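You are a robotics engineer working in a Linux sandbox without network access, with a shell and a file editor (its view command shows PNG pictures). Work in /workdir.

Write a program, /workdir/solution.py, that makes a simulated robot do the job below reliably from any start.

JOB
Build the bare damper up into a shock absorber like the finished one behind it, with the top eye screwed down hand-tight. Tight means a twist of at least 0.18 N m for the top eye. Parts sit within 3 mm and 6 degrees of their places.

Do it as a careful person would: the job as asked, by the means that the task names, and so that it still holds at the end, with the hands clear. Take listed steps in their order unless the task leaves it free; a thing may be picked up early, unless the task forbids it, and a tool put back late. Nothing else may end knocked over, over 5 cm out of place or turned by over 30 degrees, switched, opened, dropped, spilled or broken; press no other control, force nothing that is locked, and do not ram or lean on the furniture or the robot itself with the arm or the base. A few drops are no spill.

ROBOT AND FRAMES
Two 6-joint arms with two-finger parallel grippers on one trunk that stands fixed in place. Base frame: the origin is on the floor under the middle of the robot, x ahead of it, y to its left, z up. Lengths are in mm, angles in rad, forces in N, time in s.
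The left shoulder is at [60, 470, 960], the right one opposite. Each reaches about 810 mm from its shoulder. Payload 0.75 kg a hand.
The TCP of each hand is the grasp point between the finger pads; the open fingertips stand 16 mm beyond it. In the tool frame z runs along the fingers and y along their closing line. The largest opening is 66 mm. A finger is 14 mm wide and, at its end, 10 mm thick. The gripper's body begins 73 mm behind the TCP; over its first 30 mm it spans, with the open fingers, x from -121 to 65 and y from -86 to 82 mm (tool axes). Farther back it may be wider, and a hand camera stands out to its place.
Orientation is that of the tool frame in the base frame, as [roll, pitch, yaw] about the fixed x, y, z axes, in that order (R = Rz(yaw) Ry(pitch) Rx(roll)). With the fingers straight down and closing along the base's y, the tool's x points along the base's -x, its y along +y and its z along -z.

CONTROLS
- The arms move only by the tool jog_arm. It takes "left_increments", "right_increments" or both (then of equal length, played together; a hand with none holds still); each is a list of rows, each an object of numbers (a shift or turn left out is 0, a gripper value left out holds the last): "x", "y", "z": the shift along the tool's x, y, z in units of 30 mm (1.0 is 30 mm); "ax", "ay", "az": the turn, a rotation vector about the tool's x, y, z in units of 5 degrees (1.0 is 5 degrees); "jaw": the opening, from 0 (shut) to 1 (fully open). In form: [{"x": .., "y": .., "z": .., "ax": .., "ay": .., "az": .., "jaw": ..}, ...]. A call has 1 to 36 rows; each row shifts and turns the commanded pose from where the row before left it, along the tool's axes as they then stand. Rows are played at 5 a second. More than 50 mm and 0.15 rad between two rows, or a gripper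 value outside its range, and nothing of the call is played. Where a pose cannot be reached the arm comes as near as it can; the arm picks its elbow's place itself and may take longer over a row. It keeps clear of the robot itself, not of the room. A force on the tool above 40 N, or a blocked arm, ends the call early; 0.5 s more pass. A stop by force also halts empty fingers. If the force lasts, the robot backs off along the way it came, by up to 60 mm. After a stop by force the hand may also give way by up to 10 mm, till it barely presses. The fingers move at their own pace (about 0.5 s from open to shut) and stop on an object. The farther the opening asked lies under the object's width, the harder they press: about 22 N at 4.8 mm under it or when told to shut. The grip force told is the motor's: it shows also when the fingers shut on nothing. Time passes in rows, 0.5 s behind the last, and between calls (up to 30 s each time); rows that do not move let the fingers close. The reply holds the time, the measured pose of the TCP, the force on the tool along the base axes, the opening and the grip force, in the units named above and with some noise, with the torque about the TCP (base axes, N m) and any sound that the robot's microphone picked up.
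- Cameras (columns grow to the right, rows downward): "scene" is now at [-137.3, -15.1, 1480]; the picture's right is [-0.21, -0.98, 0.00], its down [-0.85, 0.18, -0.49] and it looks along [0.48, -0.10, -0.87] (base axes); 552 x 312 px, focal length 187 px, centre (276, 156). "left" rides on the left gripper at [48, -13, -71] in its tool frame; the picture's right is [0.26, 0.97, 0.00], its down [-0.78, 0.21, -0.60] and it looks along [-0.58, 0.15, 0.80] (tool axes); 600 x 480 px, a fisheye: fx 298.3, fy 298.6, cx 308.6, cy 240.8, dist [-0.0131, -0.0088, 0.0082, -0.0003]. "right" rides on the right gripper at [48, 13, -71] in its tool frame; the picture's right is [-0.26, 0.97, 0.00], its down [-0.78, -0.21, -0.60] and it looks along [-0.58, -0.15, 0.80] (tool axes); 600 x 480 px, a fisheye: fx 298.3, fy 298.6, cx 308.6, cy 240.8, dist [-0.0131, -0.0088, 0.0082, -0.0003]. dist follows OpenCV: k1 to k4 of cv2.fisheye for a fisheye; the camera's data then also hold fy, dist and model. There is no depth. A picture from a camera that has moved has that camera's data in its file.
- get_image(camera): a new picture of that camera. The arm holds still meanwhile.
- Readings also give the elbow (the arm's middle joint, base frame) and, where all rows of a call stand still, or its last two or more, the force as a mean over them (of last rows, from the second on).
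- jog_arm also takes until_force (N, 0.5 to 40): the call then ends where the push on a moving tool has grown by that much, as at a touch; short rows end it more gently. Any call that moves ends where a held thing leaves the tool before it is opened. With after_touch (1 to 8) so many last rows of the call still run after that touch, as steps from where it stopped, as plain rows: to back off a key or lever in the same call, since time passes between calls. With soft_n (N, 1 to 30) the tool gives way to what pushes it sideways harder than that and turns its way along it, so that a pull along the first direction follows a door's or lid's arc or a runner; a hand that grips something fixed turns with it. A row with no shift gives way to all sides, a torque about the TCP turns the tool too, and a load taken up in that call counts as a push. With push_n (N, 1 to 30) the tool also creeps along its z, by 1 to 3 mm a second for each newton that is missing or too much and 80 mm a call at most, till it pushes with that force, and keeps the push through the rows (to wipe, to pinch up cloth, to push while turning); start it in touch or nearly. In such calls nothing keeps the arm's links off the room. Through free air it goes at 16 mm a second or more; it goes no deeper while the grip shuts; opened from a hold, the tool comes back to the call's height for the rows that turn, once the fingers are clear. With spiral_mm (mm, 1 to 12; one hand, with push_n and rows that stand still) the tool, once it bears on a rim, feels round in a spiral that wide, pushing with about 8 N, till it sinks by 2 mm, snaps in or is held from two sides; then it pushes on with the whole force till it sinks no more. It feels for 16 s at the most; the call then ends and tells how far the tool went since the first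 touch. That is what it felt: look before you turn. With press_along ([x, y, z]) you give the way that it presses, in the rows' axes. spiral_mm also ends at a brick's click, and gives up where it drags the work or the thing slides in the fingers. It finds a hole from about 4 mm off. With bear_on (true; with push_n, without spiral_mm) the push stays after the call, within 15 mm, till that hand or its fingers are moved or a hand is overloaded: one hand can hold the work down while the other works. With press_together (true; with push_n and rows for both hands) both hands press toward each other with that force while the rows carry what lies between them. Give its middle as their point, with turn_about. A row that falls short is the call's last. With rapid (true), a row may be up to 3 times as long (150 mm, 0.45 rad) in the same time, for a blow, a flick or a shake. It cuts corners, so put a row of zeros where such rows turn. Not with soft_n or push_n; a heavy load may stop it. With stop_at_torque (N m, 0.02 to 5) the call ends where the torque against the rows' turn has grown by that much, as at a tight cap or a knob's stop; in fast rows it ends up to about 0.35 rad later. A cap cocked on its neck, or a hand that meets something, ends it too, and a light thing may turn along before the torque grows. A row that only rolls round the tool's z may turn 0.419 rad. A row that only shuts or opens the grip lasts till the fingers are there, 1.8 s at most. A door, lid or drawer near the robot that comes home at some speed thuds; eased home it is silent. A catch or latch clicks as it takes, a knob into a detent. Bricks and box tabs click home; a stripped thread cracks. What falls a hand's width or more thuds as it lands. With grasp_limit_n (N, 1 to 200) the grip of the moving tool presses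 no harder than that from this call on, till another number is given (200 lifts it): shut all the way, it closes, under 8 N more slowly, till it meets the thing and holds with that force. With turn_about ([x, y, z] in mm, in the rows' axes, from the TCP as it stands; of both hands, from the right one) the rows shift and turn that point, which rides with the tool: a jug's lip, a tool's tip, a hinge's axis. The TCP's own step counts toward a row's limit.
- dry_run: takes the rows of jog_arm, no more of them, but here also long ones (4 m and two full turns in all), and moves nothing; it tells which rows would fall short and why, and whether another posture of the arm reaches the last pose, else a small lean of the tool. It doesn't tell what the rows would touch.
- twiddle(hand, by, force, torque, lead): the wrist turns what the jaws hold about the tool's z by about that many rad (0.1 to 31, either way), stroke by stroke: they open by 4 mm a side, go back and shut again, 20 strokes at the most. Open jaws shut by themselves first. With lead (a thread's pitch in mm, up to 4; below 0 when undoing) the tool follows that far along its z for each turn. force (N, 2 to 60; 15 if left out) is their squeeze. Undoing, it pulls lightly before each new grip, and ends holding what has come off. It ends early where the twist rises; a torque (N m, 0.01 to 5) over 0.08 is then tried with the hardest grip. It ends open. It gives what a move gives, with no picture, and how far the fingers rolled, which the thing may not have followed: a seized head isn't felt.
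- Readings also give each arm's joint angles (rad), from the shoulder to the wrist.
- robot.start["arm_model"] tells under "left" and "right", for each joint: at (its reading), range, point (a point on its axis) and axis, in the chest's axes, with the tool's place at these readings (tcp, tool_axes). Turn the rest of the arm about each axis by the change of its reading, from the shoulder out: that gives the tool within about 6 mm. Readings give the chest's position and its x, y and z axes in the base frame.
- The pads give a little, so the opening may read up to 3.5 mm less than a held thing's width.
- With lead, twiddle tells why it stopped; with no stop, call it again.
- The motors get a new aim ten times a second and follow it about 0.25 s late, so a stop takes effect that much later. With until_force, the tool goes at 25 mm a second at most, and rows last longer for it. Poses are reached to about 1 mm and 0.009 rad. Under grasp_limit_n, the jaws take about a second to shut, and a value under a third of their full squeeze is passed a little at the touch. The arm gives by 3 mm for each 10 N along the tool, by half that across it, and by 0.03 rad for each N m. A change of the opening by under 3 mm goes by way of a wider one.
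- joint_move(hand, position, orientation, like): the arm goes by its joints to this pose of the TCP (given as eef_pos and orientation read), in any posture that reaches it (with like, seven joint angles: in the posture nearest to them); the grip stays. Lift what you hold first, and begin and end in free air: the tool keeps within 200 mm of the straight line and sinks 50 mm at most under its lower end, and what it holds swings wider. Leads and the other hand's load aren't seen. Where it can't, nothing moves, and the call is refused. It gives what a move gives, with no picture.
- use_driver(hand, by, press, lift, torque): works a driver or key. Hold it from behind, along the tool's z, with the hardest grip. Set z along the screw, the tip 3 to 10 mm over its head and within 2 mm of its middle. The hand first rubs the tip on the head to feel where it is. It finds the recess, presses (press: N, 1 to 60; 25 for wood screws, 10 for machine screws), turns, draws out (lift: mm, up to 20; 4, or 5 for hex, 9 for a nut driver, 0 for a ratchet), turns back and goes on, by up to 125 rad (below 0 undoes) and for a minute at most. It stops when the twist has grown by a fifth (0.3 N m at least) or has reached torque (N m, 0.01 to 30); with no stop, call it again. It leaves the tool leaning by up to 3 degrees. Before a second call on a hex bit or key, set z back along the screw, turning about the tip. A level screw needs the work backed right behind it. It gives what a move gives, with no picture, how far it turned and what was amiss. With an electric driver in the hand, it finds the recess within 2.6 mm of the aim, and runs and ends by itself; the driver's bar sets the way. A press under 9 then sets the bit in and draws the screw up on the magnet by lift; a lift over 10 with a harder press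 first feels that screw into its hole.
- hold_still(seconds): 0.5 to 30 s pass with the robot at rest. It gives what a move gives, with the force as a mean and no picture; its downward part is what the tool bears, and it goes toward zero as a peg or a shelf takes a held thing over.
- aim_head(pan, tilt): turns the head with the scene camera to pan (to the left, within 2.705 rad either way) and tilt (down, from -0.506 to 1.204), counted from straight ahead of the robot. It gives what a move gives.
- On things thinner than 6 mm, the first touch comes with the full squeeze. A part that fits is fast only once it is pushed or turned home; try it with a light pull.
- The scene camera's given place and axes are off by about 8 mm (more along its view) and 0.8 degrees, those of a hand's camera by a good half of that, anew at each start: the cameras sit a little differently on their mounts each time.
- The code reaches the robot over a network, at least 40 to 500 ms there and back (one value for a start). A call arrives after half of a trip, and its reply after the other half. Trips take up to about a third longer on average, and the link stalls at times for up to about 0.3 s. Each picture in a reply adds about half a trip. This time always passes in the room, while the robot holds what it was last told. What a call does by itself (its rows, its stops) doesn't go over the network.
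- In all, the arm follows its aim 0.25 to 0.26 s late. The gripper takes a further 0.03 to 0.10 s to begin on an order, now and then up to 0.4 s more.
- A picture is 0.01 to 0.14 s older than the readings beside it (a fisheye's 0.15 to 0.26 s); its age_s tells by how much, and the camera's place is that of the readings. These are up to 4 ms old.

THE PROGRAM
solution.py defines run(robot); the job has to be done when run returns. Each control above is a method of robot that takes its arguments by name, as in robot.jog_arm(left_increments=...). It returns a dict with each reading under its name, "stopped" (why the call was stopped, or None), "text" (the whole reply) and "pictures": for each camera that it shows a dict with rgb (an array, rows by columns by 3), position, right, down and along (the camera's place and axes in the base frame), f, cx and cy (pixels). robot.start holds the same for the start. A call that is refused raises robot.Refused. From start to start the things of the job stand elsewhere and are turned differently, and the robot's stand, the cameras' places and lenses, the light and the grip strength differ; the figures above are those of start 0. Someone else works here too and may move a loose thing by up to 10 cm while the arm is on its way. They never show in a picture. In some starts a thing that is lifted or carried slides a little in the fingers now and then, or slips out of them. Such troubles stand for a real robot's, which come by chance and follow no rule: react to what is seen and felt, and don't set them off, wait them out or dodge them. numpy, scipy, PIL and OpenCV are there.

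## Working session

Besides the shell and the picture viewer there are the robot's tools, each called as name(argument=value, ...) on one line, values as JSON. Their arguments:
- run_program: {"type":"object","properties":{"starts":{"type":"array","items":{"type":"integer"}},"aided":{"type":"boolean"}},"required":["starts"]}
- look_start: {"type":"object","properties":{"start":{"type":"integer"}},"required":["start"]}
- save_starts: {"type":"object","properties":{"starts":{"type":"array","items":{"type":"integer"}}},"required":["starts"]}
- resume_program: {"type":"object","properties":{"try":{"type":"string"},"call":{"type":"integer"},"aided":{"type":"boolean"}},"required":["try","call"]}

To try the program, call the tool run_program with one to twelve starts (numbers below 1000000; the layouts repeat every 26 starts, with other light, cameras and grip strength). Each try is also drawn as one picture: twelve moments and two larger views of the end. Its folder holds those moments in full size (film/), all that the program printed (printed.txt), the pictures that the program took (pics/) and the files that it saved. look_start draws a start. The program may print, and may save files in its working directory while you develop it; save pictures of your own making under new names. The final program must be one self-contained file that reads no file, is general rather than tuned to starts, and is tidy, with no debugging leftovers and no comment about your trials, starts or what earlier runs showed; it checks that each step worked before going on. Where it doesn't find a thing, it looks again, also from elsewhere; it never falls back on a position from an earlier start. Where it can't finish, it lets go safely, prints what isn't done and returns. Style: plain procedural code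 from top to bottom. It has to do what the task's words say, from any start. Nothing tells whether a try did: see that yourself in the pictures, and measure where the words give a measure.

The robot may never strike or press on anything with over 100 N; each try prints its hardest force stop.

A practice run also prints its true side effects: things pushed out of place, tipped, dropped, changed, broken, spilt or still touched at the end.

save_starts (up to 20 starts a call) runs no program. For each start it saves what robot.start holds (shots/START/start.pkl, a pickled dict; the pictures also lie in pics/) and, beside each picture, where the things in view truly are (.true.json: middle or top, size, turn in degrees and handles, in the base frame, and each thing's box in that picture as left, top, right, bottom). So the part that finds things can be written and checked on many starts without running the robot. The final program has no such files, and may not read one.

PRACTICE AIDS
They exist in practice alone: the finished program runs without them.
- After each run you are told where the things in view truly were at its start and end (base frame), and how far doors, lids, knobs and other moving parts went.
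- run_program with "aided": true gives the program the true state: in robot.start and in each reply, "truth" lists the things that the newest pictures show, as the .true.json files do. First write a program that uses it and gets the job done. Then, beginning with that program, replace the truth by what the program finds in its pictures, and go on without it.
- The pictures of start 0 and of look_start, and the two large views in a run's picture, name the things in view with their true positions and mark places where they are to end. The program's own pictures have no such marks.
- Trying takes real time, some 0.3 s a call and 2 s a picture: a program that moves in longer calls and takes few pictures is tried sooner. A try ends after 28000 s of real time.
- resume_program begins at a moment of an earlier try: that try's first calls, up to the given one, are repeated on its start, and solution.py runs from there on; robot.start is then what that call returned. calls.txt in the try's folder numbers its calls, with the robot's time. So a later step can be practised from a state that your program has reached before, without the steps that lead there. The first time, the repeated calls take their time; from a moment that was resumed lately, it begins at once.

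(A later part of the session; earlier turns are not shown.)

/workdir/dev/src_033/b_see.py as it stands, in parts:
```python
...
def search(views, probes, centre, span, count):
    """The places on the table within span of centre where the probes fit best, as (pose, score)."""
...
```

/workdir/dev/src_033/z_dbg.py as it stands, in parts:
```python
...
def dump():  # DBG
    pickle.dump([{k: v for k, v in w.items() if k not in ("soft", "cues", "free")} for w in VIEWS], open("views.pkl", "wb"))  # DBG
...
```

run_program(starts=[118,119,120,121,122,123,124,125])

```text
start 118: the program ran to its end; ended at 598 s after 195 calls; force stops 0; side effects: none; picture: runs/034_start118/film.png
truly, at the start (base frame, mm): spring collar middle [493.0, -60.0, 739.0], turned -154.0 degrees; yellow bump stop middle [556.0, 10.0, 741.0], turned 42.0 degrees; red shock spring middle [476.0, 45.0, 787.0], turned -171.0 degrees; black spring cap middle [322.0, 72.0, 739.0], turned -45.0 degrees; top eye middle [283.0, -175.0, 754.0], turned 168.0 degrees; silver gear shaft middle [370.0, -415.0, 777.0], turned 90.0 degrees; small red-sealed bearing middle [285.0, -415.0, 742.0], turned 90.0 degrees
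truly, at the end (base frame, mm): spring collar middle [331.0, -50.0, 783.0], turned -158.0 degrees; yellow bump stop middle [330.0, -50.0, 856.0], turned -47.0 degrees; red shock spring middle [331.0, -49.0, 839.0], turned -144.0 degrees; black spring cap middle [330.0, -50.0, 900.0], turned -46.0 degrees; top eye middle [330.0, -50.0, 933.0], turned -154.0 degrees; silver gear shaft middle [370.0, -415.0, 777.0], turned 90.0 degrees; brown gear shaft middle [370.0, -479.0, 777.0], turned 90.0 degrees; large red-sealed bearing middle [285.0, -479.0, 744.0], turned 90.0 degrees; small red-sealed bearing middle [285.0, -415.0, 742.0], turned 90.0 degrees; shaft block middle [325.0, -447.0, 742.0], turned -90.0 degrees; medium brown gear middle [495.0, -435.0, 740.0], turned -120.0 degrees; small silver gear middle [495.0, -520.0, 740.0], turned 70.0 degrees; large brown gear middle [495.0, -610.0, 740.0], turned -52.0 degrees
The top eye stands a twist of 0.42 N m.
The shock absorber is built and its top eye is tight.

start 119: the program ran to its end; ended at 507 s after 173 calls; force stops 0; side effects: none; picture: runs/034_start119/film.png
truly, at the start (base frame, mm): spring collar middle [305.0, -294.0, 739.0], turned 165.0 degrees; yellow bump stop middle [248.0, -83.0, 741.0], turned -81.0 degrees; red shock spring middle [433.0, 26.0, 787.0], turned -113.0 degrees; black spring cap middle [434.0, -248.0, 739.0], turned 79.0 degrees; top eye middle [446.0, -106.0, 754.0], turned -130.0 degrees; silver gear shaft middle [370.0, -465.0, 777.0], turned 90.0 degrees; small red-sealed bearing middle [285.0, -465.0, 742.0], turned 90.0 degrees
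truly, at the end (base frame, mm): spring collar middle [330.0, -100.0, 783.0], turned -166.0 degrees; yellow bump stop middle [330.0, -99.0, 856.0], turned -49.0 degrees; red shock spring middle [331.0, -100.0, 839.0], turned -107.0 degrees; black spring cap middle [330.0, -100.0, 900.0], turned -34.0 degrees; top eye middle [330.0, -100.0, 933.0], turned -156.0 degrees; silver gear shaft middle [370.0, -465.0, 777.0], turned 90.0 degrees; brown gear shaft middle [370.0, -529.0, 777.0], turned 90.0 degrees; small red-sealed bearing middle [285.0, -465.0, 742.0], turned 90.0 degrees; shaft block middle [325.0, -497.0, 742.0], turned -90.0 degrees; large red-sealed bearing middle [285.0, -529.0, 744.0], turned 90.0 degrees; medium brown gear middle [495.0, -485.0, 740.0], turned -120.0 degrees; small silver gear middle [495.0, -570.0, 740.0], turned 70.0 degrees
The top eye stands a twist of 0.50 N m.
The shock absorber is built and its top eye is tight.

start 120: the program ran to its end; ended at 518 s after 177 calls; force stops 0; side effects: none; picture: runs/034_start120/film.png
truly, at the start (base frame, mm): spring collar middle [408.0, -259.0, 739.0], turned -21.0 degrees; yellow bump stop middle [442.0, -92.0, 741.0], turned 54.0 degrees; red shock spring middle [406.0, -31.0, 787.0], turned -85.0 degrees; black spring cap middle [512.0, -190.0, 739.0], turned -133.0 degrees; top eye middle [600.0, -97.0, 754.0], turned 124.0 degrees; silver gear shaft middle [370.0, -565.0, 777.0], turned 90.0 degrees
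truly, at the end (base frame, mm): spring collar middle [330.0, -200.0, 783.0], turned 59.0 degrees; yellow bump stop middle [330.0, -200.0, 856.0], turned 2.0 degrees; red shock spring middle [330.0, -200.0, 839.0], turned -95.0 degrees; black spring cap middle [330.0, -200.0, 900.0], turned -126.0 degrees; top eye middle [330.0, -200.0, 933.0], turned 101.0 degrees; silver gear shaft middle [370.0, -565.0, 777.0], turned 90.0 degrees; small red-sealed bearing middle [285.0, -565.0, 742.0], turned 90.0 degrees; brown gear shaft middle [370.0, -629.0, 777.0], turned 90.0 degrees; shaft block middle [325.0, -597.0, 742.0], turned -90.0 degrees; large red-sealed bearing middle [285.0, -629.0, 744.0], turned 90.0 degrees; medium brown gear middle [495.0, -585.0, 740.0], turned -120.0 degrees
The top eye stands a twist of 0.42 N m.
The shock absorber is built and its top eye is tight.

start 121: the program ran to its end; ended at 583 s after 195 calls; force stops 0; side effects: none; picture: runs/034_start121/film.png
truly, at the start (base frame, mm): spring collar middle [255.0, -108.0, 739.0], turned 40.0 degrees; yellow bump stop middle [298.0, 35.0, 741.0], turned 72.0 degrees; red shock spring middle [415.0, -10.0, 787.0], turned -86.0 degrees; black spring cap middle [348.0, -210.0, 739.0], turned 152.0 degrees; top eye middle [451.0, -129.0, 754.0], turned 145.0 degrees; silver gear shaft middle [370.0, -465.0, 777.0], turned 90.0 degrees; small red-sealed bearing middle [285.0, -465.0, 742.0], turned 90.0 degrees; brown gear shaft middle [370.0, -529.0, 777.0], turned 90.0 degrees; shaft block middle [325.0, -497.0, 742.0], turned -90.0 degrees; large red-sealed bearing middle [285.0, -529.0, 744.0], turned 90.0 degrees; medium brown gear middle [495.0, -485.0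, 740.0], turned -120.0 degrees
truly, at the end (base frame, mm): spring collar middle [330.0, -100.0, 783.0], turned -65.0 degrees; yellow bump stop middle [330.0, -100.0, 856.0], turned 66.0 degrees; red shock spring middle [330.0, -99.0, 839.0], turned -87.0 degrees; black spring cap middle [330.0, -100.0, 900.0], turned 156.0 degrees; top eye middle [330.0, -100.0, 933.0], turned -157.0 degrees; silver gear shaft middle [370.0, -465.0, 777.0], turned 90.0 degrees; brown gear shaft middle [370.0, -529.0, 777.0], turned 90.0 degrees; small red-sealed bearing middle [285.0, -465.0, 742.0], turned 90.0 degrees; shaft block middle [325.0, -497.0, 742.0], turned -90.0 degrees; large red-sealed bearing middle [285.0, -529.0, 744.0], turned 90.0 degrees; medium brown gear middle [495.0, -485.0, 740.0], turned -120.0 degrees; small silver gear middle [495.0, -570.0, 740.0], turned 70.0 degrees
The top eye stands a twist of 0.46 N m.
The shock absorber is built and its top eye is tight.

start 122: the program ran to its end; ended at 645 s after 197 calls; force stops 0; side effects: none; picture: runs/034_start122/film.png
truly, at the start (base frame, mm): spring collar middle [352.0, -26.0, 739.0], turned 88.0 degrees; yellow bump stop middle [287.0, -193.0, 741.0], turned -117.0 degrees; red shock spring middle [456.0, 60.0, 787.0], turned -169.0 degrees; black spring cap middle [252.0, -89.0, 739.0], turned 30.0 degrees; top eye middle [329.0, 236.0, 754.0], turned -137.0 degrees; silver gear shaft middle [370.0, -315.0, 777.0], turned 90.0 degrees; small red-sealed bearing middle [285.0, -315.0, 742.0], turned 90.0 degrees; brown gear shaft middle [370.0, -379.0, 777.0], turned 90.0 degrees; shaft block middle [325.0, -347.0, 742.0], turned -90.0 degrees
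truly, at the end (base frame, mm): spring collar middle [330.0, 50.0, 783.0], turned 103.0 degrees; yellow bump stop middle [330.0, 50.0, 856.0], turned 29.0 degrees; red shock spring middle [329.0, 50.0, 839.0], turned -179.0 degrees; black spring cap middle [330.0, 50.0, 900.0], turned 79.0 degrees; top eye middle [330.0, 50.0, 933.0], turned 89.0 degrees; brown gear shaft middle [370.0, -379.0, 777.0], turned 90.0 degrees; silver gear shaft middle [370.0, -315.0, 777.0], turned 90.0 degrees; large red-sealed bearing middle [285.0, -379.0, 744.0], turned 90.0 degrees; shaft block middle [325.0, -347.0, 742.0], turned -90.0 degrees; small red-sealed bearing middle [285.0, -315.0, 742.0], turned 90.0 degrees; small silver gear middle [495.0, -420.0, 740.0], turned 70.0 degrees; large brown gear middle [495.0, -510.0, 740.0], turned -52.0 degrees; medium brown gear middle [495.0, -335.0, 740.0], turned -120.0 degrees; long gear tray middle [495.0, -555.0, 735.0], turned -90.0 degrees; large silver gear middle [495.0, -595.0, 740.0], turned -137.0 degrees
The top eye stands a twist of 0.45 N m.
The shock absorber is built and its top eye is tight.

start 123: the program ran to its end; ended at 580 s after 193 calls; force stops 0; side effects: none; picture: runs/034_start123/film.png
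truly, at the start (base frame, mm): spring collar middle [362.0, 194.0, 739.0], turned 138.0 degrees; yellow bump stop middle [410.0, -3.0, 741.0], turned -71.0 degrees; red shock spring middle [309.0, -8.0, 787.0], turned 48.0 degrees; black spring cap middle [400.0, -144.0, 739.0], turned -8.0 degrees; top eye middle [476.0, 89.0, 754.0], turned -40.0 degrees; silver gear shaft middle [420.0, -265.0, 777.0], turned 90.0 degrees; small red-sealed bearing middle [335.0, -265.0, 742.0], turned 90.0 degrees; brown gear shaft middle [420.0, -329.0, 777.0], turned 90.0 degrees; shaft block middle [375.0, -297.0, 742.0], turned -90.0 degrees; large red-sealed bearing middle [335.0, -329.0, 744.0], turned 90.0 degrees
truly, at the end (base frame, mm): spring collar middle [380.0, 100.0, 783.0], turned -16.0 degrees; yellow bump stop middle [380.0, 100.0, 856.0], turned -117.0 degrees; red shock spring middle [380.0, 99.0, 839.0], turned 59.0 degrees; black spring cap middle [380.0, 100.0, 900.0], turned 125.0 degrees; top eye middle [380.0, 100.0, 933.0], turned 8.0 degrees; brown gear shaft middle [420.0, -329.0, 777.0], turned 90.0 degrees; silver gear shaft middle [420.0, -265.0, 777.0], turned 90.0 degrees; large red-sealed bearing middle [335.0, -329.0, 744.0], turned 90.0 degrees; shaft block middle [375.0, -297.0, 742.0], turned -90.0 degrees; small red-sealed bearing middle [335.0, -265.0, 742.0], turned 90.0 degrees; large brown gear middle [545.0, -460.0, 740.0], turned -52.0 degrees; small silver gear middle [545.0, -370.0, 740.0], turned 70.0 degrees; long gear tray middle [545.0, -505.0, 735.0], turned -90.0 degrees; large silver gear middle [545.0, -545.0, 740.0], turned -137.0 degrees; medium brown gear middle [545.0, -285.0, 740.0], turned -120.0 degrees
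The top eye stands a twist of 0.43 N m.
The shock absorber is built and its top eye is tight.

start 124: the program ran to its end; ended at 591 s after 182 calls; force stops 0; side effects: none; picture: runs/034_start124/film.png
truly, at the start (base frame, mm): spring collar middle [254.0, -1.0, 739.0], turned 8.0 degrees; yellow bump stop middle [238.0, -95.0, 741.0], turned -58.0 degrees; red shock spring middle [488.0, -141.0, 787.0], turned -161.0 degrees; black spring cap middle [534.0, 53.0, 739.0], turned 114.0 degrees; top eye middle [364.0, 32.0, 754.0], turned -105.0 degrees; silver gear shaft middle [370.0, -465.0, 777.0], turned 90.0 degrees; small red-sealed bearing middle [285.0, -465.0, 742.0], turned 90.0 degrees
truly, at the end (base frame, mm): spring collar middle [330.0, -101.0, 783.0], turned 81.0 degrees; yellow bump stop middle [330.0, -100.0, 856.0], turned -157.0 degrees; red shock spring middle [331.0, -101.0, 839.0], turned -149.0 degrees; black spring cap middle [330.0, -100.0, 900.0], turned 74.0 degrees; top eye middle [330.0, -100.0, 933.0], turned -157.0 degrees; silver gear shaft middle [370.0, -465.0, 777.0], turned 90.0 degrees; brown gear shaft middle [370.0, -529.0, 777.0], turned 90.0 degrees; small red-sealed bearing middle [285.0, -465.0, 742.0], turned 90.0 degrees; large red-sealed bearing middle [285.0, -529.0, 744.0], turned 90.0 degrees; shaft block middle [325.0, -497.0, 742.0], turned -90.0 degrees; medium brown gear middle [495.0, -485.0, 740.0], turned -120.0 degrees; small silver gear middle [495.0, -570.0, 740.0], turned 70.0 degrees
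The top eye stands a twist of 0.47 N m.
The shock absorber is built and its top eye is tight.

start 125: the program ran to its end; ended at 559 s after 193 calls; force stops 0; side effects: none; picture: runs/034_start125/film.png
truly, at the start (base frame, mm): spring collar middle [353.0, 41.0, 739.0], turned 175.0 degrees; yellow bump stop middle [364.0, -184.0, 741.0], turned -158.0 degrees; red shock spring middle [505.0, 23.0, 787.0], turned -150.0 degrees; black spring cap middle [359.0, -253.0, 739.0], turned 38.0 degrees; top eye middle [441.0, 50.0, 754.0], turned -80.0 degrees
truly, at the end (base frame, mm): spring collar middle [430.0, -100.0, 783.0], turned 159.0 degrees; yellow bump stop middle [430.0, -100.0, 856.0], turned 157.0 degrees; red shock spring middle [431.0, -100.0, 839.0], turned -179.0 degrees; black spring cap middle [430.0, -100.0, 900.0], turned 38.0 degrees; top eye middle [430.0, -100.0, 933.0], turned -91.0 degrees; silver gear shaft middle [470.0, -465.0, 777.0], turned 90.0 degrees; brown gear shaft middle [470.0, -529.0, 777.0], turned 90.0 degrees; small red-sealed bearing middle [385.0, -465.0, 742.0], turned 90.0 degrees; large red-sealed bearing middle [385.0, -529.0, 744.0], turned 90.0 degrees; shaft block middle [425.0, -497.0, 742.0], turned -90.0 degrees; medium brown gear middle [595.0, -485.0, 740.0], turned -120.0 degrees
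The top eye stands a twist of 0.45 N m.
The shock absorber is built and its top eye is tight.
```

```bash
cd /workdir; ls start0/pics shots/1 shots/1/pics; python3 - <<'E'
import json,glob
for f in sorted(glob.glob('shots/1/pics/*.true.json'))[:1]:
    d=json.load(open(f))
    print(f); print(json.dumps(d)[:2500])
E
ls runs/034_start119 runs/034_start119/pics | tail -30
```

```text
shots/1:
pics
start.pkl

shots/1/pics:
000_left.json
000_left.png
000_left.true.json
000_right.json
000_right.png
000_right.true.json
000_scene.json
000_scene.png
000_scene.true.json

start0/pics:
000_left.json
000_left.png
000_right.json
000_right.png
000_scene.json
000_scene.png
shots/1/pics/000_left.true.json
{"time_s": 0.0, "things": [{"name": "spring collar", "centre": [306.0, 112.0, 739.0], "size": [51.0, 51.0, 18.0], "yaw": 62.0, "tilt": 0, "foot_top_z": [730.0, 748.0], "box": [297, 98, 333, 131]}, {"name": "yellow bump stop", "centre": [525.0, -44.0, 741.0], "size": [26.0, 26.0, 22.0], "yaw": 157.0, "tilt": 0, "foot_top_z": [730.0, 752.0], "box": [202, 220, 218, 238]}, {"name": "red shock spring", "centre": [531.0, 98.0, 787.0], "size": [49.0, 49.0, 115.0], "yaw": 46.0, "tilt": 0, "foot_top_z": [730.0, 845.0], "box": [270, 226, 302, 287]}, {"name": "black spring cap", "centre": [402.0, -145.0, 739.0], "size": [51.0, 51.0, 18.0], "yaw": -100.0, "tilt": 0, "foot_top_z": [730.0, 748.0], "box": [140, 143, 167, 157]}, {"name": "top eye", "centre": [309.0, -126.0, 754.0], "size": [31.0, 22.0, 48.0], "yaw": -118.0, "tilt": 0, "foot_top_z": [730.0, 777.0], "box": [144, 94, 172, 121]}]}
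086_right.json
086_right.png
088_right.json
088_right.png
094_right.json
094_right.png
107_right.json
107_right.png
109_right.json
109_right.png
112_right.json
112_right.png
119_right.json
119_right.png
123_right.json
123_right.png
129_right.json
129_right.png
132_right.json
132_right.png
134_right.json
134_right.png
139_right.json
139_right.png
145_right.json
145_right.png
150_right.json
150_right.png
208_right.json
208_right.png
```

View /workdir/start0/pics/000_right.png

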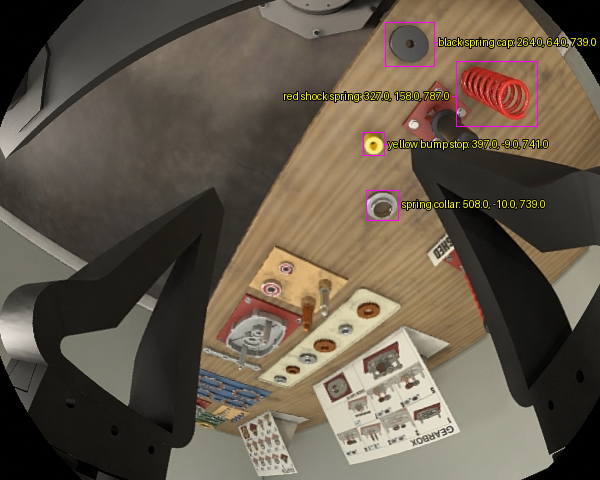

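```bash
cd /workdir && python3 - <<'E'
from PIL import Image
import glob
ims=[]
for s in (118,119,122,125):
    f=sorted(glob.glob(f'runs/034_start{s}/pics/*_*.png'))[-1]
    ims.append(Image.open(f).convert('RGB').rotate(180))
W=Image.new('RGB',(1200,960))
for k,i in enumerate(ims): W.paste(i,((k%2)*600,(k//2)*480))
W.save('dev/last034.png')
E
```

```text
(no output)
```

View /workdir/dev/last034.png

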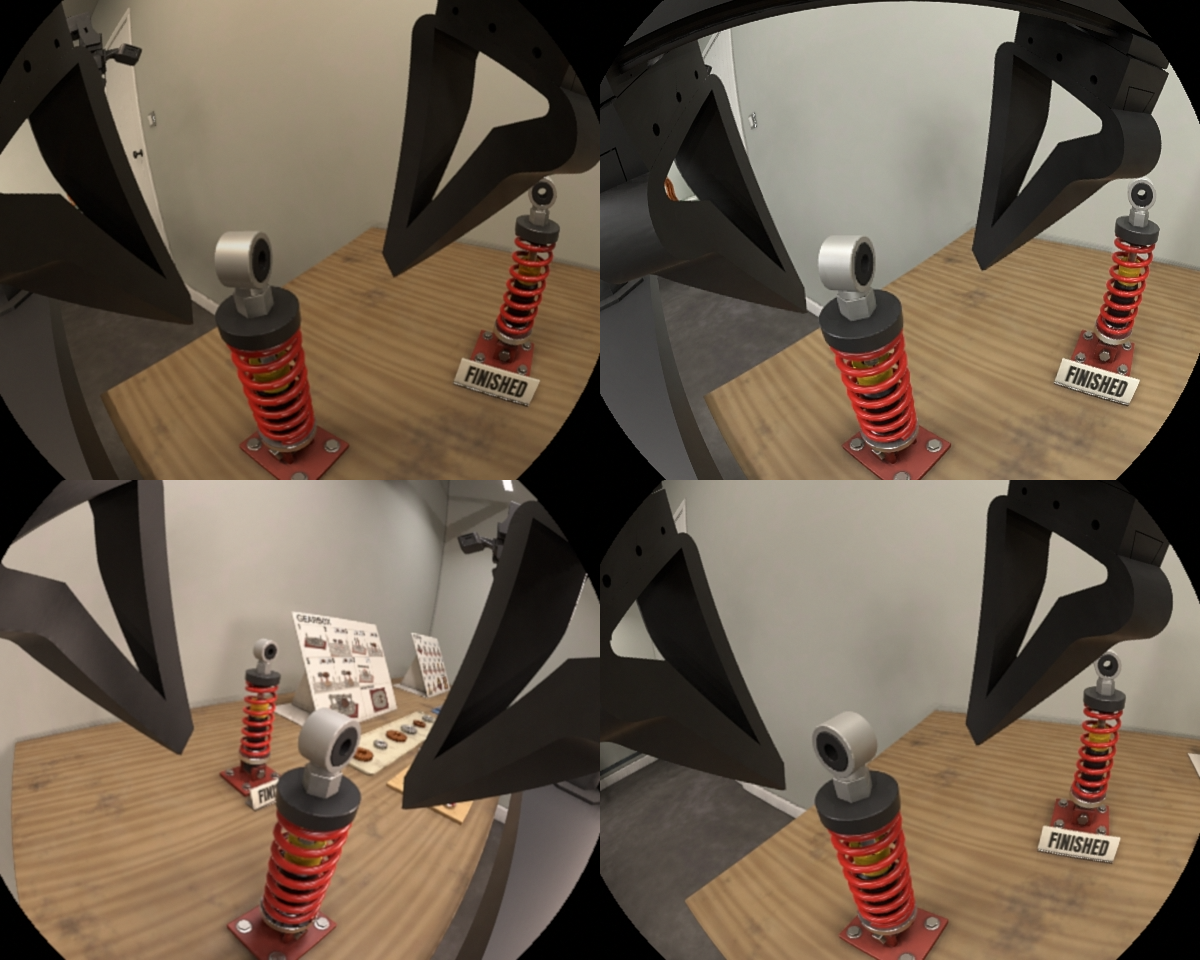

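run_program(starts=[126,127,128,129,131])

```text
start 126: the program ran to its end; ended at 650 s after 224 calls; force stops 2, the hardest at 43 N; side effects: sh eye on the floor; picture: runs/035_start126/film.png
truly, at the start (base frame, mm): spring collar middle [279.0, -17.0, 739.0], turned 75.0 degrees; yellow bump stop middle [469.0, -65.0, 741.0], turned 135.0 degrees; red shock spring middle [402.0, -7.0, 787.0], turned -93.0 degrees; black spring cap middle [316.0, -319.0, 739.0], turned -176.0 degrees; top eye middle [498.0, 34.0, 754.0], turned 100.0 degrees; silver gear shaft middle [370.0, -515.0, 777.0], turned 90.0 degrees; brown gear shaft middle [370.0, -579.0, 777.0], turned 90.0 degrees; medium brown gear middle [495.0, -535.0, 740.0], turned -120.0 degrees; small red-sealed bearing middle [285.0, -515.0, 742.0], turned 90.0 degrees; shaft block middle [325.0, -547.0, 742.0], turned -90.0 degrees; large red-sealed bearing middle [285.0, -579.0, 744.0], turned 90.0 degrees; small silver gear middle [495.0, -620.0, 740.0], turned 70.0 degrees
truly, at the end (base frame, mm): spring collar middle [330.0, -150.0, 783.0], turned 80.0 degrees; yellow bump stop middle [330.0, -150.0, 856.0], turned 101.0 degrees; red shock spring middle [330.0, -151.0, 839.0], turned -83.0 degrees; black spring cap middle [330.0, -150.0, 900.0], turned -149.0 degrees; top eye middle [549.0, 255.0, 11.0], turned -9.0 degrees; silver gear shaft middle [375.0, -514.0, 777.0], turned 85.0 degrees; brown gear shaft middle [373.0, -578.0, 777.0], turned 88.0 degrees; small red-sealed bearing middle [290.0, -511.0, 742.0], turned 88.0 degrees; shaft block middle [329.0, -545.0, 742.0], turned -92.0 degrees; large red-sealed bearing middle [292.0, -572.0, 744.0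], turned 89.0 degrees; medium brown gear middle [495.0, -535.0, 740.0], turned -120.0 degrees; small silver gear middle [495.0, -620.0, 740.0], turned 70.0 degrees
Looking again, as the spring has left the fingers.
Looking again, as the top eye has left the fingers.
Stopped, as the fingers do not get hold of the top eye. Not done: fit the top eye, screw the top eye down.

start 127: the program ran to its end; ended at 515 s after 180 calls; force stops 0; side effects: none; picture: runs/035_start127/film.png
truly, at the start (base frame, mm): spring collar middle [299.0, -243.0, 739.0], turned 16.0 degrees; yellow bump stop middle [371.0, -60.0, 741.0], turned 149.0 degrees; red shock spring middle [316.0, 26.0, 787.0], turned -73.0 degrees; black spring cap middle [395.0, -260.0, 739.0], turned 36.0 degrees; top eye middle [463.0, -230.0, 754.0], turned -125.0 degrees; silver gear shaft middle [370.0, -515.0, 777.0], turned 90.0 degrees; small red-sealed bearing middle [285.0, -515.0, 742.0], turned 90.0 degrees; brown gear shaft middle [370.0, -579.0, 777.0], turned 90.0 degrees; shaft block middle [325.0, -547.0, 742.0], turned -90.0 degrees; large red-sealed bearing middle [285.0, -579.0, 744.0], turned 90.0 degrees
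truly, at the end (base frame, mm): spring collar middle [330.0, -150.0, 783.0], turned 40.0 degrees; yellow bump stop middle [330.0, -150.0, 856.0], turned -89.0 degrees; red shock spring middle [330.0, -150.0, 839.0], turned -82.0 degrees; black spring cap middle [330.0, -150.0, 900.0], turned 61.0 degrees; top eye middle [330.0, -150.0, 933.0], turned -71.0 degrees; silver gear shaft middle [370.0, -515.0, 777.0], turned 90.0 degrees; brown gear shaft middle [370.0, -579.0, 777.0], turned 90.0 degrees; small red-sealed bearing middle [285.0, -515.0, 742.0], turned 90.0 degrees; shaft block middle [325.0, -547.0, 742.0], turned -90.0 degrees; large red-sealed bearing middle [285.0, -579.0, 744.0], turned 90.0 degrees; medium brown gear middle [495.0, -535.0, 740.0], turned -120.0 degrees; small silver gear middle [495.0, -620.0, 740.0], turned 70.0 degrees
The top eye stands a twist of 0.42 N m.
The shock absorber is built and its top eye is tight.

start 128: the program ran to its end; ended at 530 s after 187 calls; force stops 0; side effects: none; picture: runs/035_start128/film.png
truly, at the start (base frame, mm): spring collar middle [481.0, -101.0, 739.0], turned -158.0 degrees; yellow bump stop middle [293.0, -144.0, 741.0], turned 113.0 degrees; red shock spring middle [306.0, -208.0, 787.0], turned -86.0 degrees; black spring cap middle [371.0, -320.0, 739.0], turned 88.0 degrees; top eye middle [358.0, 29.0, 754.0], turned -116.0 degrees; silver gear shaft middle [420.0, -465.0, 777.0], turned 90.0 degrees; small red-sealed bearing middle [335.0, -465.0, 742.0], turned 90.0 degrees; brown gear shaft middle [420.0, -529.0, 777.0], turned 90.0 degrees; shaft block middle [375.0, -497.0, 742.0], turned -90.0 degrees; large red-sealed bearing middle [335.0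, -529.0, 744.0], turned 90.0 degrees; medium brown gear middle [545.0, -485.0, 740.0], turned -120.0 degrees
truly, at the end (base frame, mm): spring collar middle [380.0, -100.0, 783.0], turned -92.0 degrees; yellow bump stop middle [380.0, -100.0, 856.0], turned 93.0 degrees; red shock spring middle [379.0, -101.0, 839.0], turned -64.0 degrees; black spring cap middle [380.0, -100.0, 900.0], turned 115.0 degrees; top eye middle [380.0, -100.0, 933.0], turned -158.0 degrees; silver gear shaft middle [420.0, -465.0, 777.0], turned 90.0 degrees; brown gear shaft middle [420.0, -529.0, 777.0], turned 90.0 degrees; small red-sealed bearing middle [335.0, -465.0, 742.0], turned 90.0 degrees; large red-sealed bearing middle [335.0, -529.0, 744.0], turned 90.0 degrees; shaft block middle [375.0, -497.0, 742.0], turned -90.0 degrees; medium brown gear middle [545.0, -485.0, 740.0], turned -120.0 degrees; small silver gear middle [545.0, -570.0, 740.0], turned 70.0 degrees
The top eye stands a twist of 0.42 N m.
The shock absorber is built and its top eye is tight.

start 129: the program ran to its end; ended at 578 s after 195 calls; force stops 0; side effects: none; picture: runs/035_start129/film.png
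truly, at the start (base frame, mm): spring collar middle [349.0, -223.0, 739.0], turned 43.0 degrees; yellow bump stop middle [472.0, -154.0, 741.0], turned 156.0 degrees; red shock spring middle [563.0, -10.0, 787.0], turned -91.0 degrees; black spring cap middle [481.0, -259.0, 739.0], turned 104.0 degrees; top eye middle [391.0, 45.0, 754.0], turned -22.0 degrees; silver gear shaft middle [420.0, -465.0, 777.0], turned 90.0 degrees; small red-sealed bearing middle [335.0, -465.0, 742.0], turned 90.0 degrees; brown gear shaft middle [420.0, -529.0, 777.0], turned 90.0 degrees
truly, at the end (base frame, mm): spring collar middle [381.0, -100.0, 783.0], turned 42.0 degrees; yellow bump stop middle [380.0, -100.0, 856.0], turned -166.0 degrees; red shock spring middle [380.0, -99.0, 839.0], turned -17.0 degrees; black spring cap middle [380.0, -100.0, 900.0], turned -3.0 degrees; top eye middle [380.0, -100.0, 933.0], turned -77.0 degrees; silver gear shaft middle [420.0, -465.0, 777.0], turned 90.0 degrees; brown gear shaft middle [420.0, -529.0, 777.0], turned 90.0 degrees; small red-sealed bearing middle [335.0, -465.0, 742.0], turned 90.0 degrees; large red-sealed bearing middle [335.0, -529.0, 744.0], turned 90.0 degrees; shaft block middle [375.0, -497.0, 742.0], turned -90.0 degrees; medium brown gear middle [545.0, -485.0, 740.0], turned -120.0 degrees; small silver gear middle [545.0, -570.0, 740.0], turned 70.0 degrees
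The top eye stands a twist of 0.48 N m.
The shock absorber is built and its top eye is tight.

start 131: the program ran to its end; ended at 540 s after 180 calls; force stops 0; side effects: none; picture: runs/035_start131/film.png
truly, at the start (base frame, mm): spring collar middle [306.0, 112.0, 739.0], turned 62.0 degrees; yellow bump stop middle [525.0, -44.0, 741.0], turned 157.0 degrees; red shock spring middle [531.0, 98.0, 787.0], turned 46.0 degrees; black spring cap middle [402.0, -145.0, 739.0], turned -100.0 degrees; top eye middle [309.0, -126.0, 754.0], turned -118.0 degrees; silver gear shaft middle [420.0, -415.0, 777.0], turned 90.0 degrees; small red-sealed bearing middle [335.0, -415.0, 742.0], turned 90.0 degrees; shaft block middle [375.0, -447.0, 742.0], turned -90.0 degrees; brown gear shaft middle [420.0, -479.0, 777.0], turned 90.0 degrees
truly, at the end (base frame, mm): spring collar middle [380.0, -50.0, 783.0], turned 41.0 degrees; yellow bump stop middle [380.0, -50.0, 856.0], turned 163.0 degrees; red shock spring middle [381.0, -51.0, 839.0], turned 54.0 degrees; black spring cap middle [380.0, -50.0, 900.0], turned -25.0 degrees; top eye middle [380.0, -50.0, 933.0], turned -77.0 degrees; silver gear shaft middle [420.0, -415.0, 777.0], turned 90.0 degrees; brown gear shaft middle [420.0, -479.0, 777.0], turned 90.0 degrees; small red-sealed bearing middle [335.0, -415.0, 742.0], turned 90.0 degrees; large red-sealed bearing middle [335.0, -479.0, 744.0], turned 90.0 degrees; shaft block middle [375.0, -447.0, 742.0], turned -90.0 degrees
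The top eye stands a twist of 0.42 N m.
The shock absorber is built and its top eye is tight.
```

View /workdir/runs/035_start126/film.png

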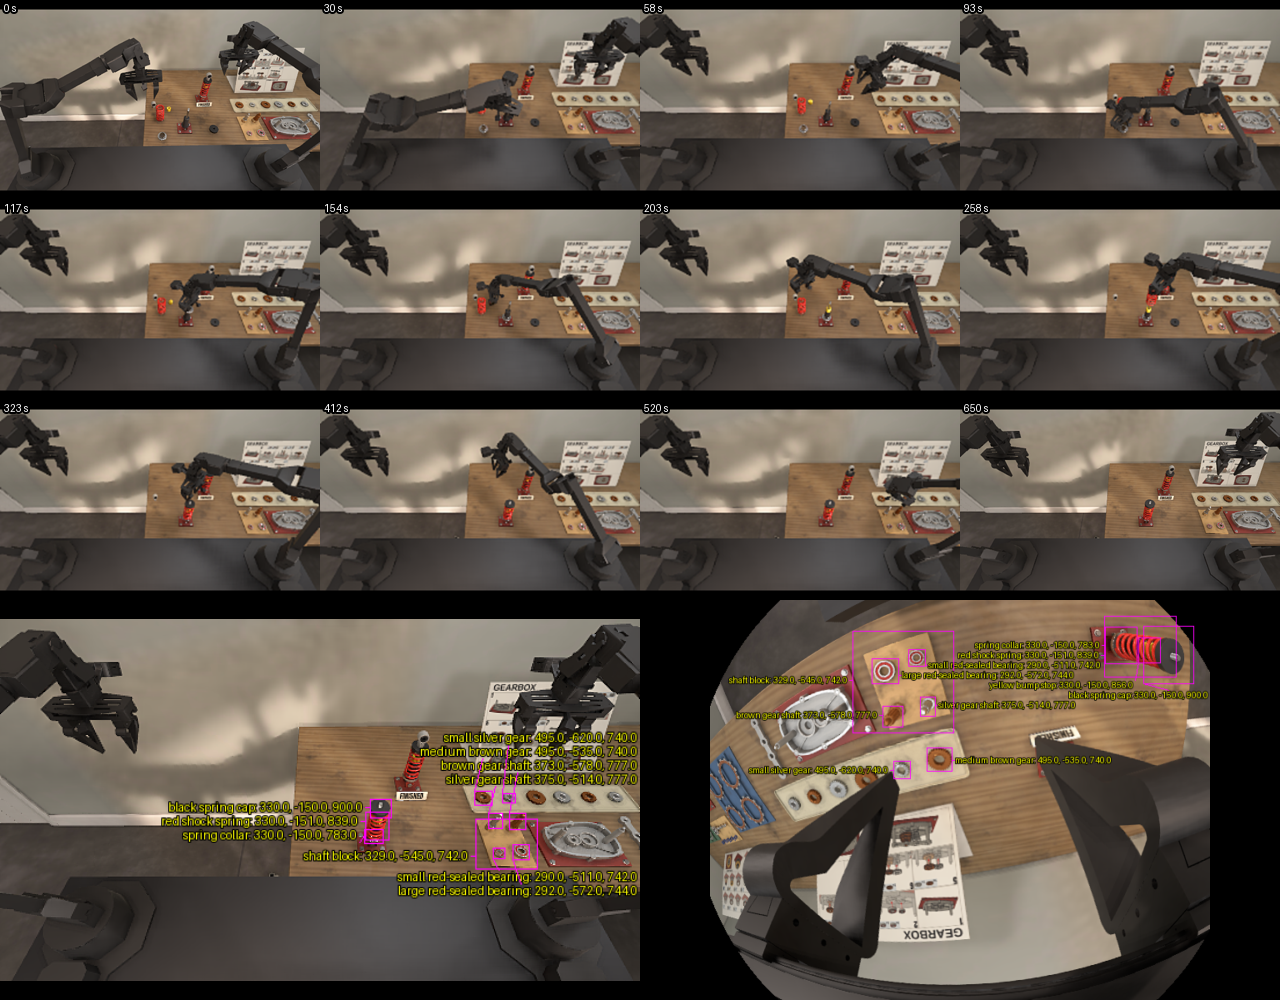

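```bash
cd /workdir; cat runs/035_start126/printed.txt; wc runs/035_start126/calls.txt; sed -n 150,260p runs/035_start126/calls.txt | cut -c1-220; ls runs/035_start126/pics/*.png | tail -45
```

```text
Looking again, as the spring has left the fingers.
Looking again, as the top eye has left the fingers.
Stopped, as the fingers do not get hold of the top eye. Not done: fit the top eye, screw the top eye down.
 224  896 4484 runs/035_start126/calls.txt
150 426.3 s jog_arm
151 426.3 s get_image
152 434.9 s jog_arm
153 442.7 s jog_arm
154 443.5 s jog_arm
155 443.6 s get_image
156 456.0 s jog_arm
157 456.8 s jog_arm
158 462.6 s jog_arm
159 462.7 s get_image
160 466.9 s jog_arm
161 466.9 s get_image
162 469.9 s jog_arm
163 472.9 s jog_arm
164 475.1 s jog_arm
165 476.4 s jog_arm
166 482.4 s jog_arm
167 483.4 s joint_move
168 483.5 s get_image
169 489.4 s jog_arm
170 489.4 s get_image
171 493.5 s jog_arm
172 493.6 s get_image
173 497.4 s jog_arm
174 499.4 s jog_arm
175 500.8 s jog_arm
176 502.0 s jog_arm
177 509.0 s jog_arm
178 509.1 s get_image
179 519.6 s jog_arm
180 522.0 s jog_arm
181 522.1 s get_image
182 530.9 s jog_arm
183 532.6 s jog_arm
184 532.7 s get_image
185 539.8 s jog_arm
186 539.9 s get_image
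187 544.4 s jog_arm
188 544.5 s get_image
189 553.3 s jog_arm
190 554.1 s jog_arm
191 554.2 s get_image
192 559.9 s jog_arm
193 560.0 s get_image
194 564.3 s jog_arm
195 564.3 s get_image
196 568.1 s jog_arm
197 569.9 s jog_arm
198 571.6 s jog_arm
199 573.6 s jog_arm
200 579.6 s jog_arm
201 579.7 s get_image
202 587.8 s jog_arm
203 587.9 s get_image
204 591.7 s jog_arm
205 591.8 s get_image
206 600.7 s jog_arm
207 601.5 s jog_arm
208 601.5 s get_image
209 607.6 s jog_arm
210 607.7 s get_image
211 612.0 s jog_arm
212 612.1 s get_image
213 615.9 s jog_arm
214 617.7 s jog_arm
215 618.9 s jog_arm
216 620.1 s jog_arm
217 626.9 s jog_arm
218 627.0 s get_image
219 635.1 s jog_arm
220 635.2 s get_image
221 639.0 s jog_arm
222 639.1 s get_image
223 648.2 s jog_arm
224 650.0 s jog_arm
runs/035_start126/pics/094_right.png
runs/035_start126/pics/096_right.png
runs/035_start126/pics/104_right.png
runs/035_start126/pics/106_right.png
runs/035_start126/pics/109_right.png
runs/035_start126/pics/111_right.png
runs/035_start126/pics/113_right.png
runs/035_start126/pics/116_right.png
runs/035_start126/pics/121_right.png
runs/035_start126/pics/134_right.png
runs/035_start126/pics/137_right.png
runs/035_start126/pics/139_right.png
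runs/035_start126/pics/145_right.png
runs/035_start126/pics/149_right.png
runs/035_start126/pics/155_right.png
runs/035_start126/pics/158_right.png
runs/035_start126/pics/161_right.png
runs/035_start126/pics/170_left.png
runs/035_start126/pics/174_right.png
runs/035_start126/pics/178_left.png
runs/035_start126/pics/183_right.png
runs/035_start126/pics/186_right.png
runs/035_start126/pics/191_left.png
runs/035_start126/pics/196_right.png
runs/035_start126/pics/198_right.png
runs/035_start126/pics/205_right.png
runs/035_start126/pics/208_right.png
runs/035_start126/pics/210_right.png
runs/035_start126/pics/216_right.png
runs/035_start126/pics/220_right.png
runs/035_start126/pics/223_right.png
runs/035_start126/pics/225_right.png
runs/035_start126/pics/227_right.png
runs/035_start126/pics/231_right.png
runs/035_start126/pics/233_right.png
runs/035_start126/pics/235_right.png
runs/035_start126/pics/241_right.png
runs/035_start126/pics/244_right.png
runs/035_start126/pics/246_right.png
runs/035_start126/pics/249_right.png
runs/035_start126/pics/251_right.png
runs/035_start126/pics/253_right.png
runs/035_start126/pics/260_right.png
runs/035_start126/pics/262_right.png
runs/035_start126/pics/264_right.png
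```

```bash
cd /workdir && python3 - <<'E'
from PIL import Image, ImageDraw
import glob, json
names=['149_right','155_right','158_right','161_right','170_left','174_right','178_left','183_right','186_right','191_left','196_right','198_right']
W=Image.new('RGB',(4*450,3*360))
for k,n in enumerate(names):
    i=Image.open(f'runs/035_start126/pics/{n}.png').convert('RGB').rotate(180).resize((450,360))
    d=json.load(open(f'runs/035_start126/pics/{n}.json'))
    ImageDraw.Draw(i).text((5,5),n+' '+str(d.get('time_s',''))+' '+str([round(v) for v in d['position']]),fill=(255,255,0))
    W.paste(i,((k%4)*450,(k//4)*360))
W.save('dev/m126.png')
E
sed -n 118,150p runs/035_start126/calls.txt; cat runs/035_start126/pics/158_right.json
```

```text
118 316.8 s jog_arm
119 316.8 s get_image
120 319.1 s jog_arm
121 320.1 s jog_arm
122 322.7 s jog_arm
123 327.1 s jog_arm
124 327.1 s get_image
125 335.7 s jog_arm
126 339.3 s jog_arm
127 339.4 s get_image
128 343.1 s jog_arm
129 343.1 s get_image
130 346.0 s jog_arm
131 347.6 s jog_arm
132 348.8 s jog_arm
133 351.8 s jog_arm
134 360.1 s jog_arm
135 361.2 s jog_arm
136 366.6 s jog_arm
137 366.7 s get_image
138 373.3 s jog_arm
139 379.1 s jog_arm
140 379.9 s joint_move
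141 380.0 s get_image
142 387.6 s jog_arm
143 394.6 s jog_arm
144 394.7 s get_image
145 403.8 s jog_arm
146 411.6 s jog_arm
147 412.8 s jog_arm
148 412.9 s get_image
149 423.1 s jog_arm
150 426.3 s jog_arm
{"position": [428.4, 22.4, 872.5], "right": [0.0527, 0.9832, 0.1744], "down": [0.2939, -0.1822, 0.9383], "along": [0.9544, 0.0019, -0.2985], "f": 298.3, "cx": 308.6, "cy": 240.8, "fy": 298.6, "dist": [-0.0131, -0.0088, 0.0082, -0.0003], "model": "fisheye", "age_s": 0.225}
```

View /workdir/dev/m126.png

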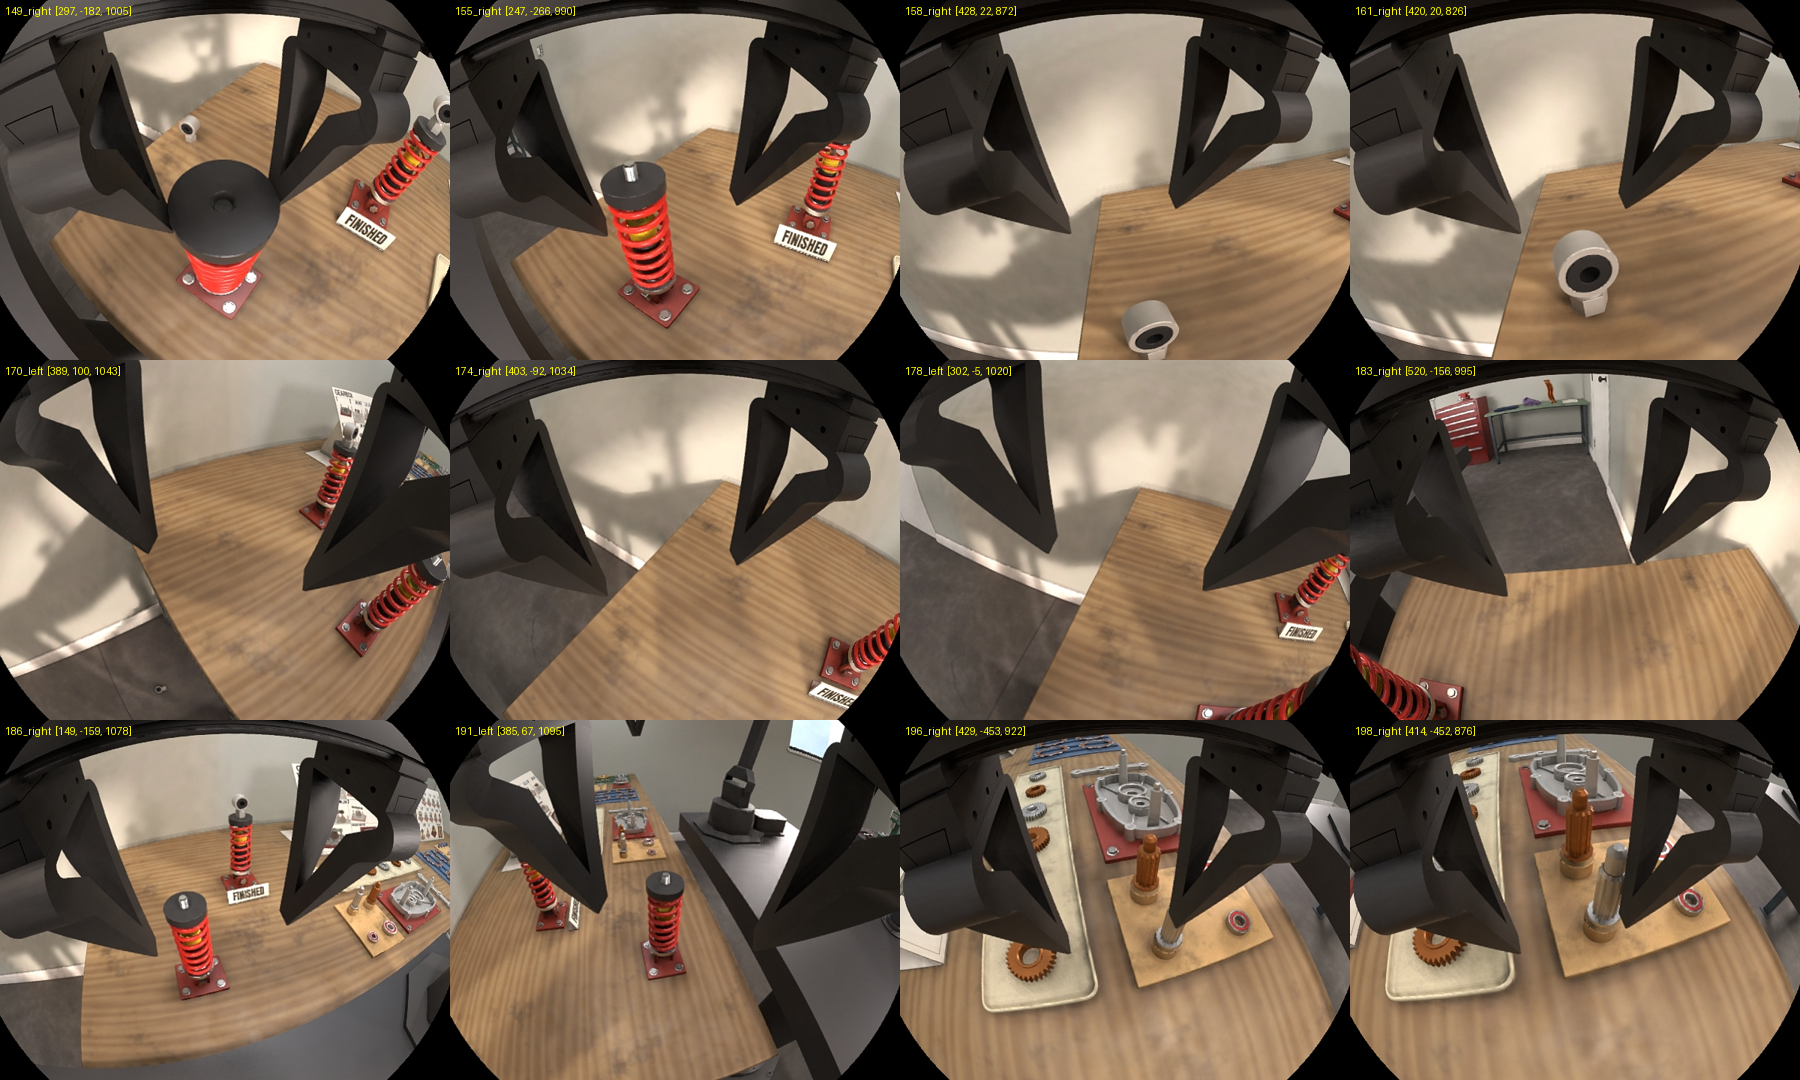

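```bash
cd /workdir && grep -n "DAM *=" -A8 dev/t10.py | head -20; python3 - <<'E'
import json,glob,re
import numpy as np
src=open('dev/t10.py').read()
m=re.search(r'DAM *= *(\{.*?\}|\[.*?\]\n)',src,re.S)
print(m.group(0)[:100] if m else None)
seen={}
for f in glob.glob('shots/*/pics/*.true.json'):
    s=int(f.split('/')[1])
    for t in json.load(open(f))['things']:
        seen.setdefault(s,{})[t['name']]=t
for n,t in seen[7].items(): print(n,t['centre'],t['size'],t['yaw'])
import pickle; pickle.dump(seen,open('dev/seen.pkl','wb'))
E
grep -n "WORK_AREA\|search(\|locate(" src/[a-h]_*.py; cat dev/load.py | head -60
```

```text
3:DAM={0:(380,95),1:(380,-50),2:(330,50),3:(330,-150),4:(380,-100),5:(330,50),6:(430,-50),7:(330,-100),8:(330,-50),9:(380,-150),10:(380,0),11:(380,100),12:(430,-150),13:(430,50),14:(330,-50),15:(330,-100),16:(330,-200),17:(330,-100),18:(330,50),19:(380,100),20:(330,-100),21:(430,-100),22:(330,-150),23:(330,-150),24:(380,-100),25:(380,-100)}
4-def setup(st):
5-    reset(); now.parked={h:True for h in SIDE}; now.held=None
6-    now.damper=pose([*DAM[st],730],turn((np.pi/4 if st==0 else 0)*Z)); now.finished=[now.damper@pose((234,-154,0))]
7-    T={t['name']:t for t in json.load(open(f'/workdir/shots/{st}/pics/000_scene.true.json'))['things']}
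8-    now.loose={n:pose([*T[k]['centre'][:2],730],turn(np.radians(T[k]['yaw'])*Z)) for n,k in NAMES.items()}
9-if __name__=='__main__':
10-  t=time.time()
11-  for st in range(26):
DAM={0:(380,95),1:(380,-50),2:(330,50),3:(330,-150),4:(380,-100),5:(330,50),6:(430,-50),7:(330,-100)
spring collar [415.0, -23.0, 739.0] [51.0, 51.0, 18.0] -84.0
yellow bump stop [509.0, -17.0, 741.0] [26.0, 26.0, 22.0] 31.0
red shock spring [331.0, -225.0, 787.0] [49.0, 49.0, 115.0] -141.0
black spring cap [328.0, -334.0, 739.0] [51.0, 51.0, 18.0] 22.0
top eye [414.0, 50.0, 754.0] [31.0, 22.0, 48.0] -130.0
silver gear shaft [370.0, -465.0, 777.0] [23.0, 23.0, 78.0] 90.0
src/b_see.py:178:def search(views, probes, centre, span, count):
src/b_see.py:368:    spot = search([view], PROBES["damper"], now.damper[:3, 3], 120, 1)[0][0][:3, 3]
src/c_find.py:97:    found = [(*hit, STANDING, HEADINGS.get(name, (0,))) for hit in search(views, PROBES[name], centre, span, 6)]
src/c_find.py:99:        for frame, colour in search(views, LYING_PROBES.get(name, PROBES[name]), centre, span, 2):
src/c_find.py:123:def locate(name, views, centre, span, **options):
src/d_move.py:233:WORK_AREA = 320  # farther from the damper other things may stand, so the hand rather stays high there
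src/d_move.py:260:            + 4 * stretch + max(strayed - WORK_AREA, 0) / 20 + 0.5 * abs(joints[3]) + 0.15 * abs(joints[5]))
src/e_start.py:28:        damper, score = search([view], PROBES["damper"], np.array([420, 0]), 330, 1)[0]
src/e_start.py:32:            now.finished = [search([view], PROBES["finished"], damper[:3, 3], 420, 1)[0][0]]
src/e_start.py:38:    for frame, score in search(views, PROBES["finished"], now.damper[:3, 3], 420, 4):
src/e_start.py:71:        locate(name, views, now.damper[:3, 3], 340, may_lie=False)
src/f_work.py:14:            if locate(name, views, place, span):
src/f_work.py:16:    if not locate(name, views, middle, 380, least=0.6):
import pickle, re, sys, json, numpy as np, glob, os
SRC='/workdir/src/'
def code(extra=('f_work.py','g_screw.py')):
    g={}
    exec(''.join(open(SRC+f).read() for f in ('a_geom.py','z_dbg.py','b_see.py','c_find.py','d_move.py','e_start.py')+tuple(extra)),g); return g
def views(g,run):
    V=pickle.load(open(f'/workdir/runs/{run}/views.pkl','rb')); cv2=g['cv2']
    for v in V:
        v['soft']=cv2.GaussianBlur(16*np.sqrt(v['rgb'].astype(np.float32)+8),(0,0),0.6)
        v['free']=g['clear_of_fingers'](v,v['mount'],v['opening']) if v.get('hand') else np.ones(v['rgb'].shape[:2],np.float32)
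        v['screens']=[]
    return V
def truth(start):
    out={}
    for f in glob.glob(f'/workdir/shots/{start%26}/**/*.true.json',recursive=True):
        d=json.load(open(f))
        for t in (d if isinstance(d,list) else d.get('things',[])): out[t['name']]=t
    return out
```

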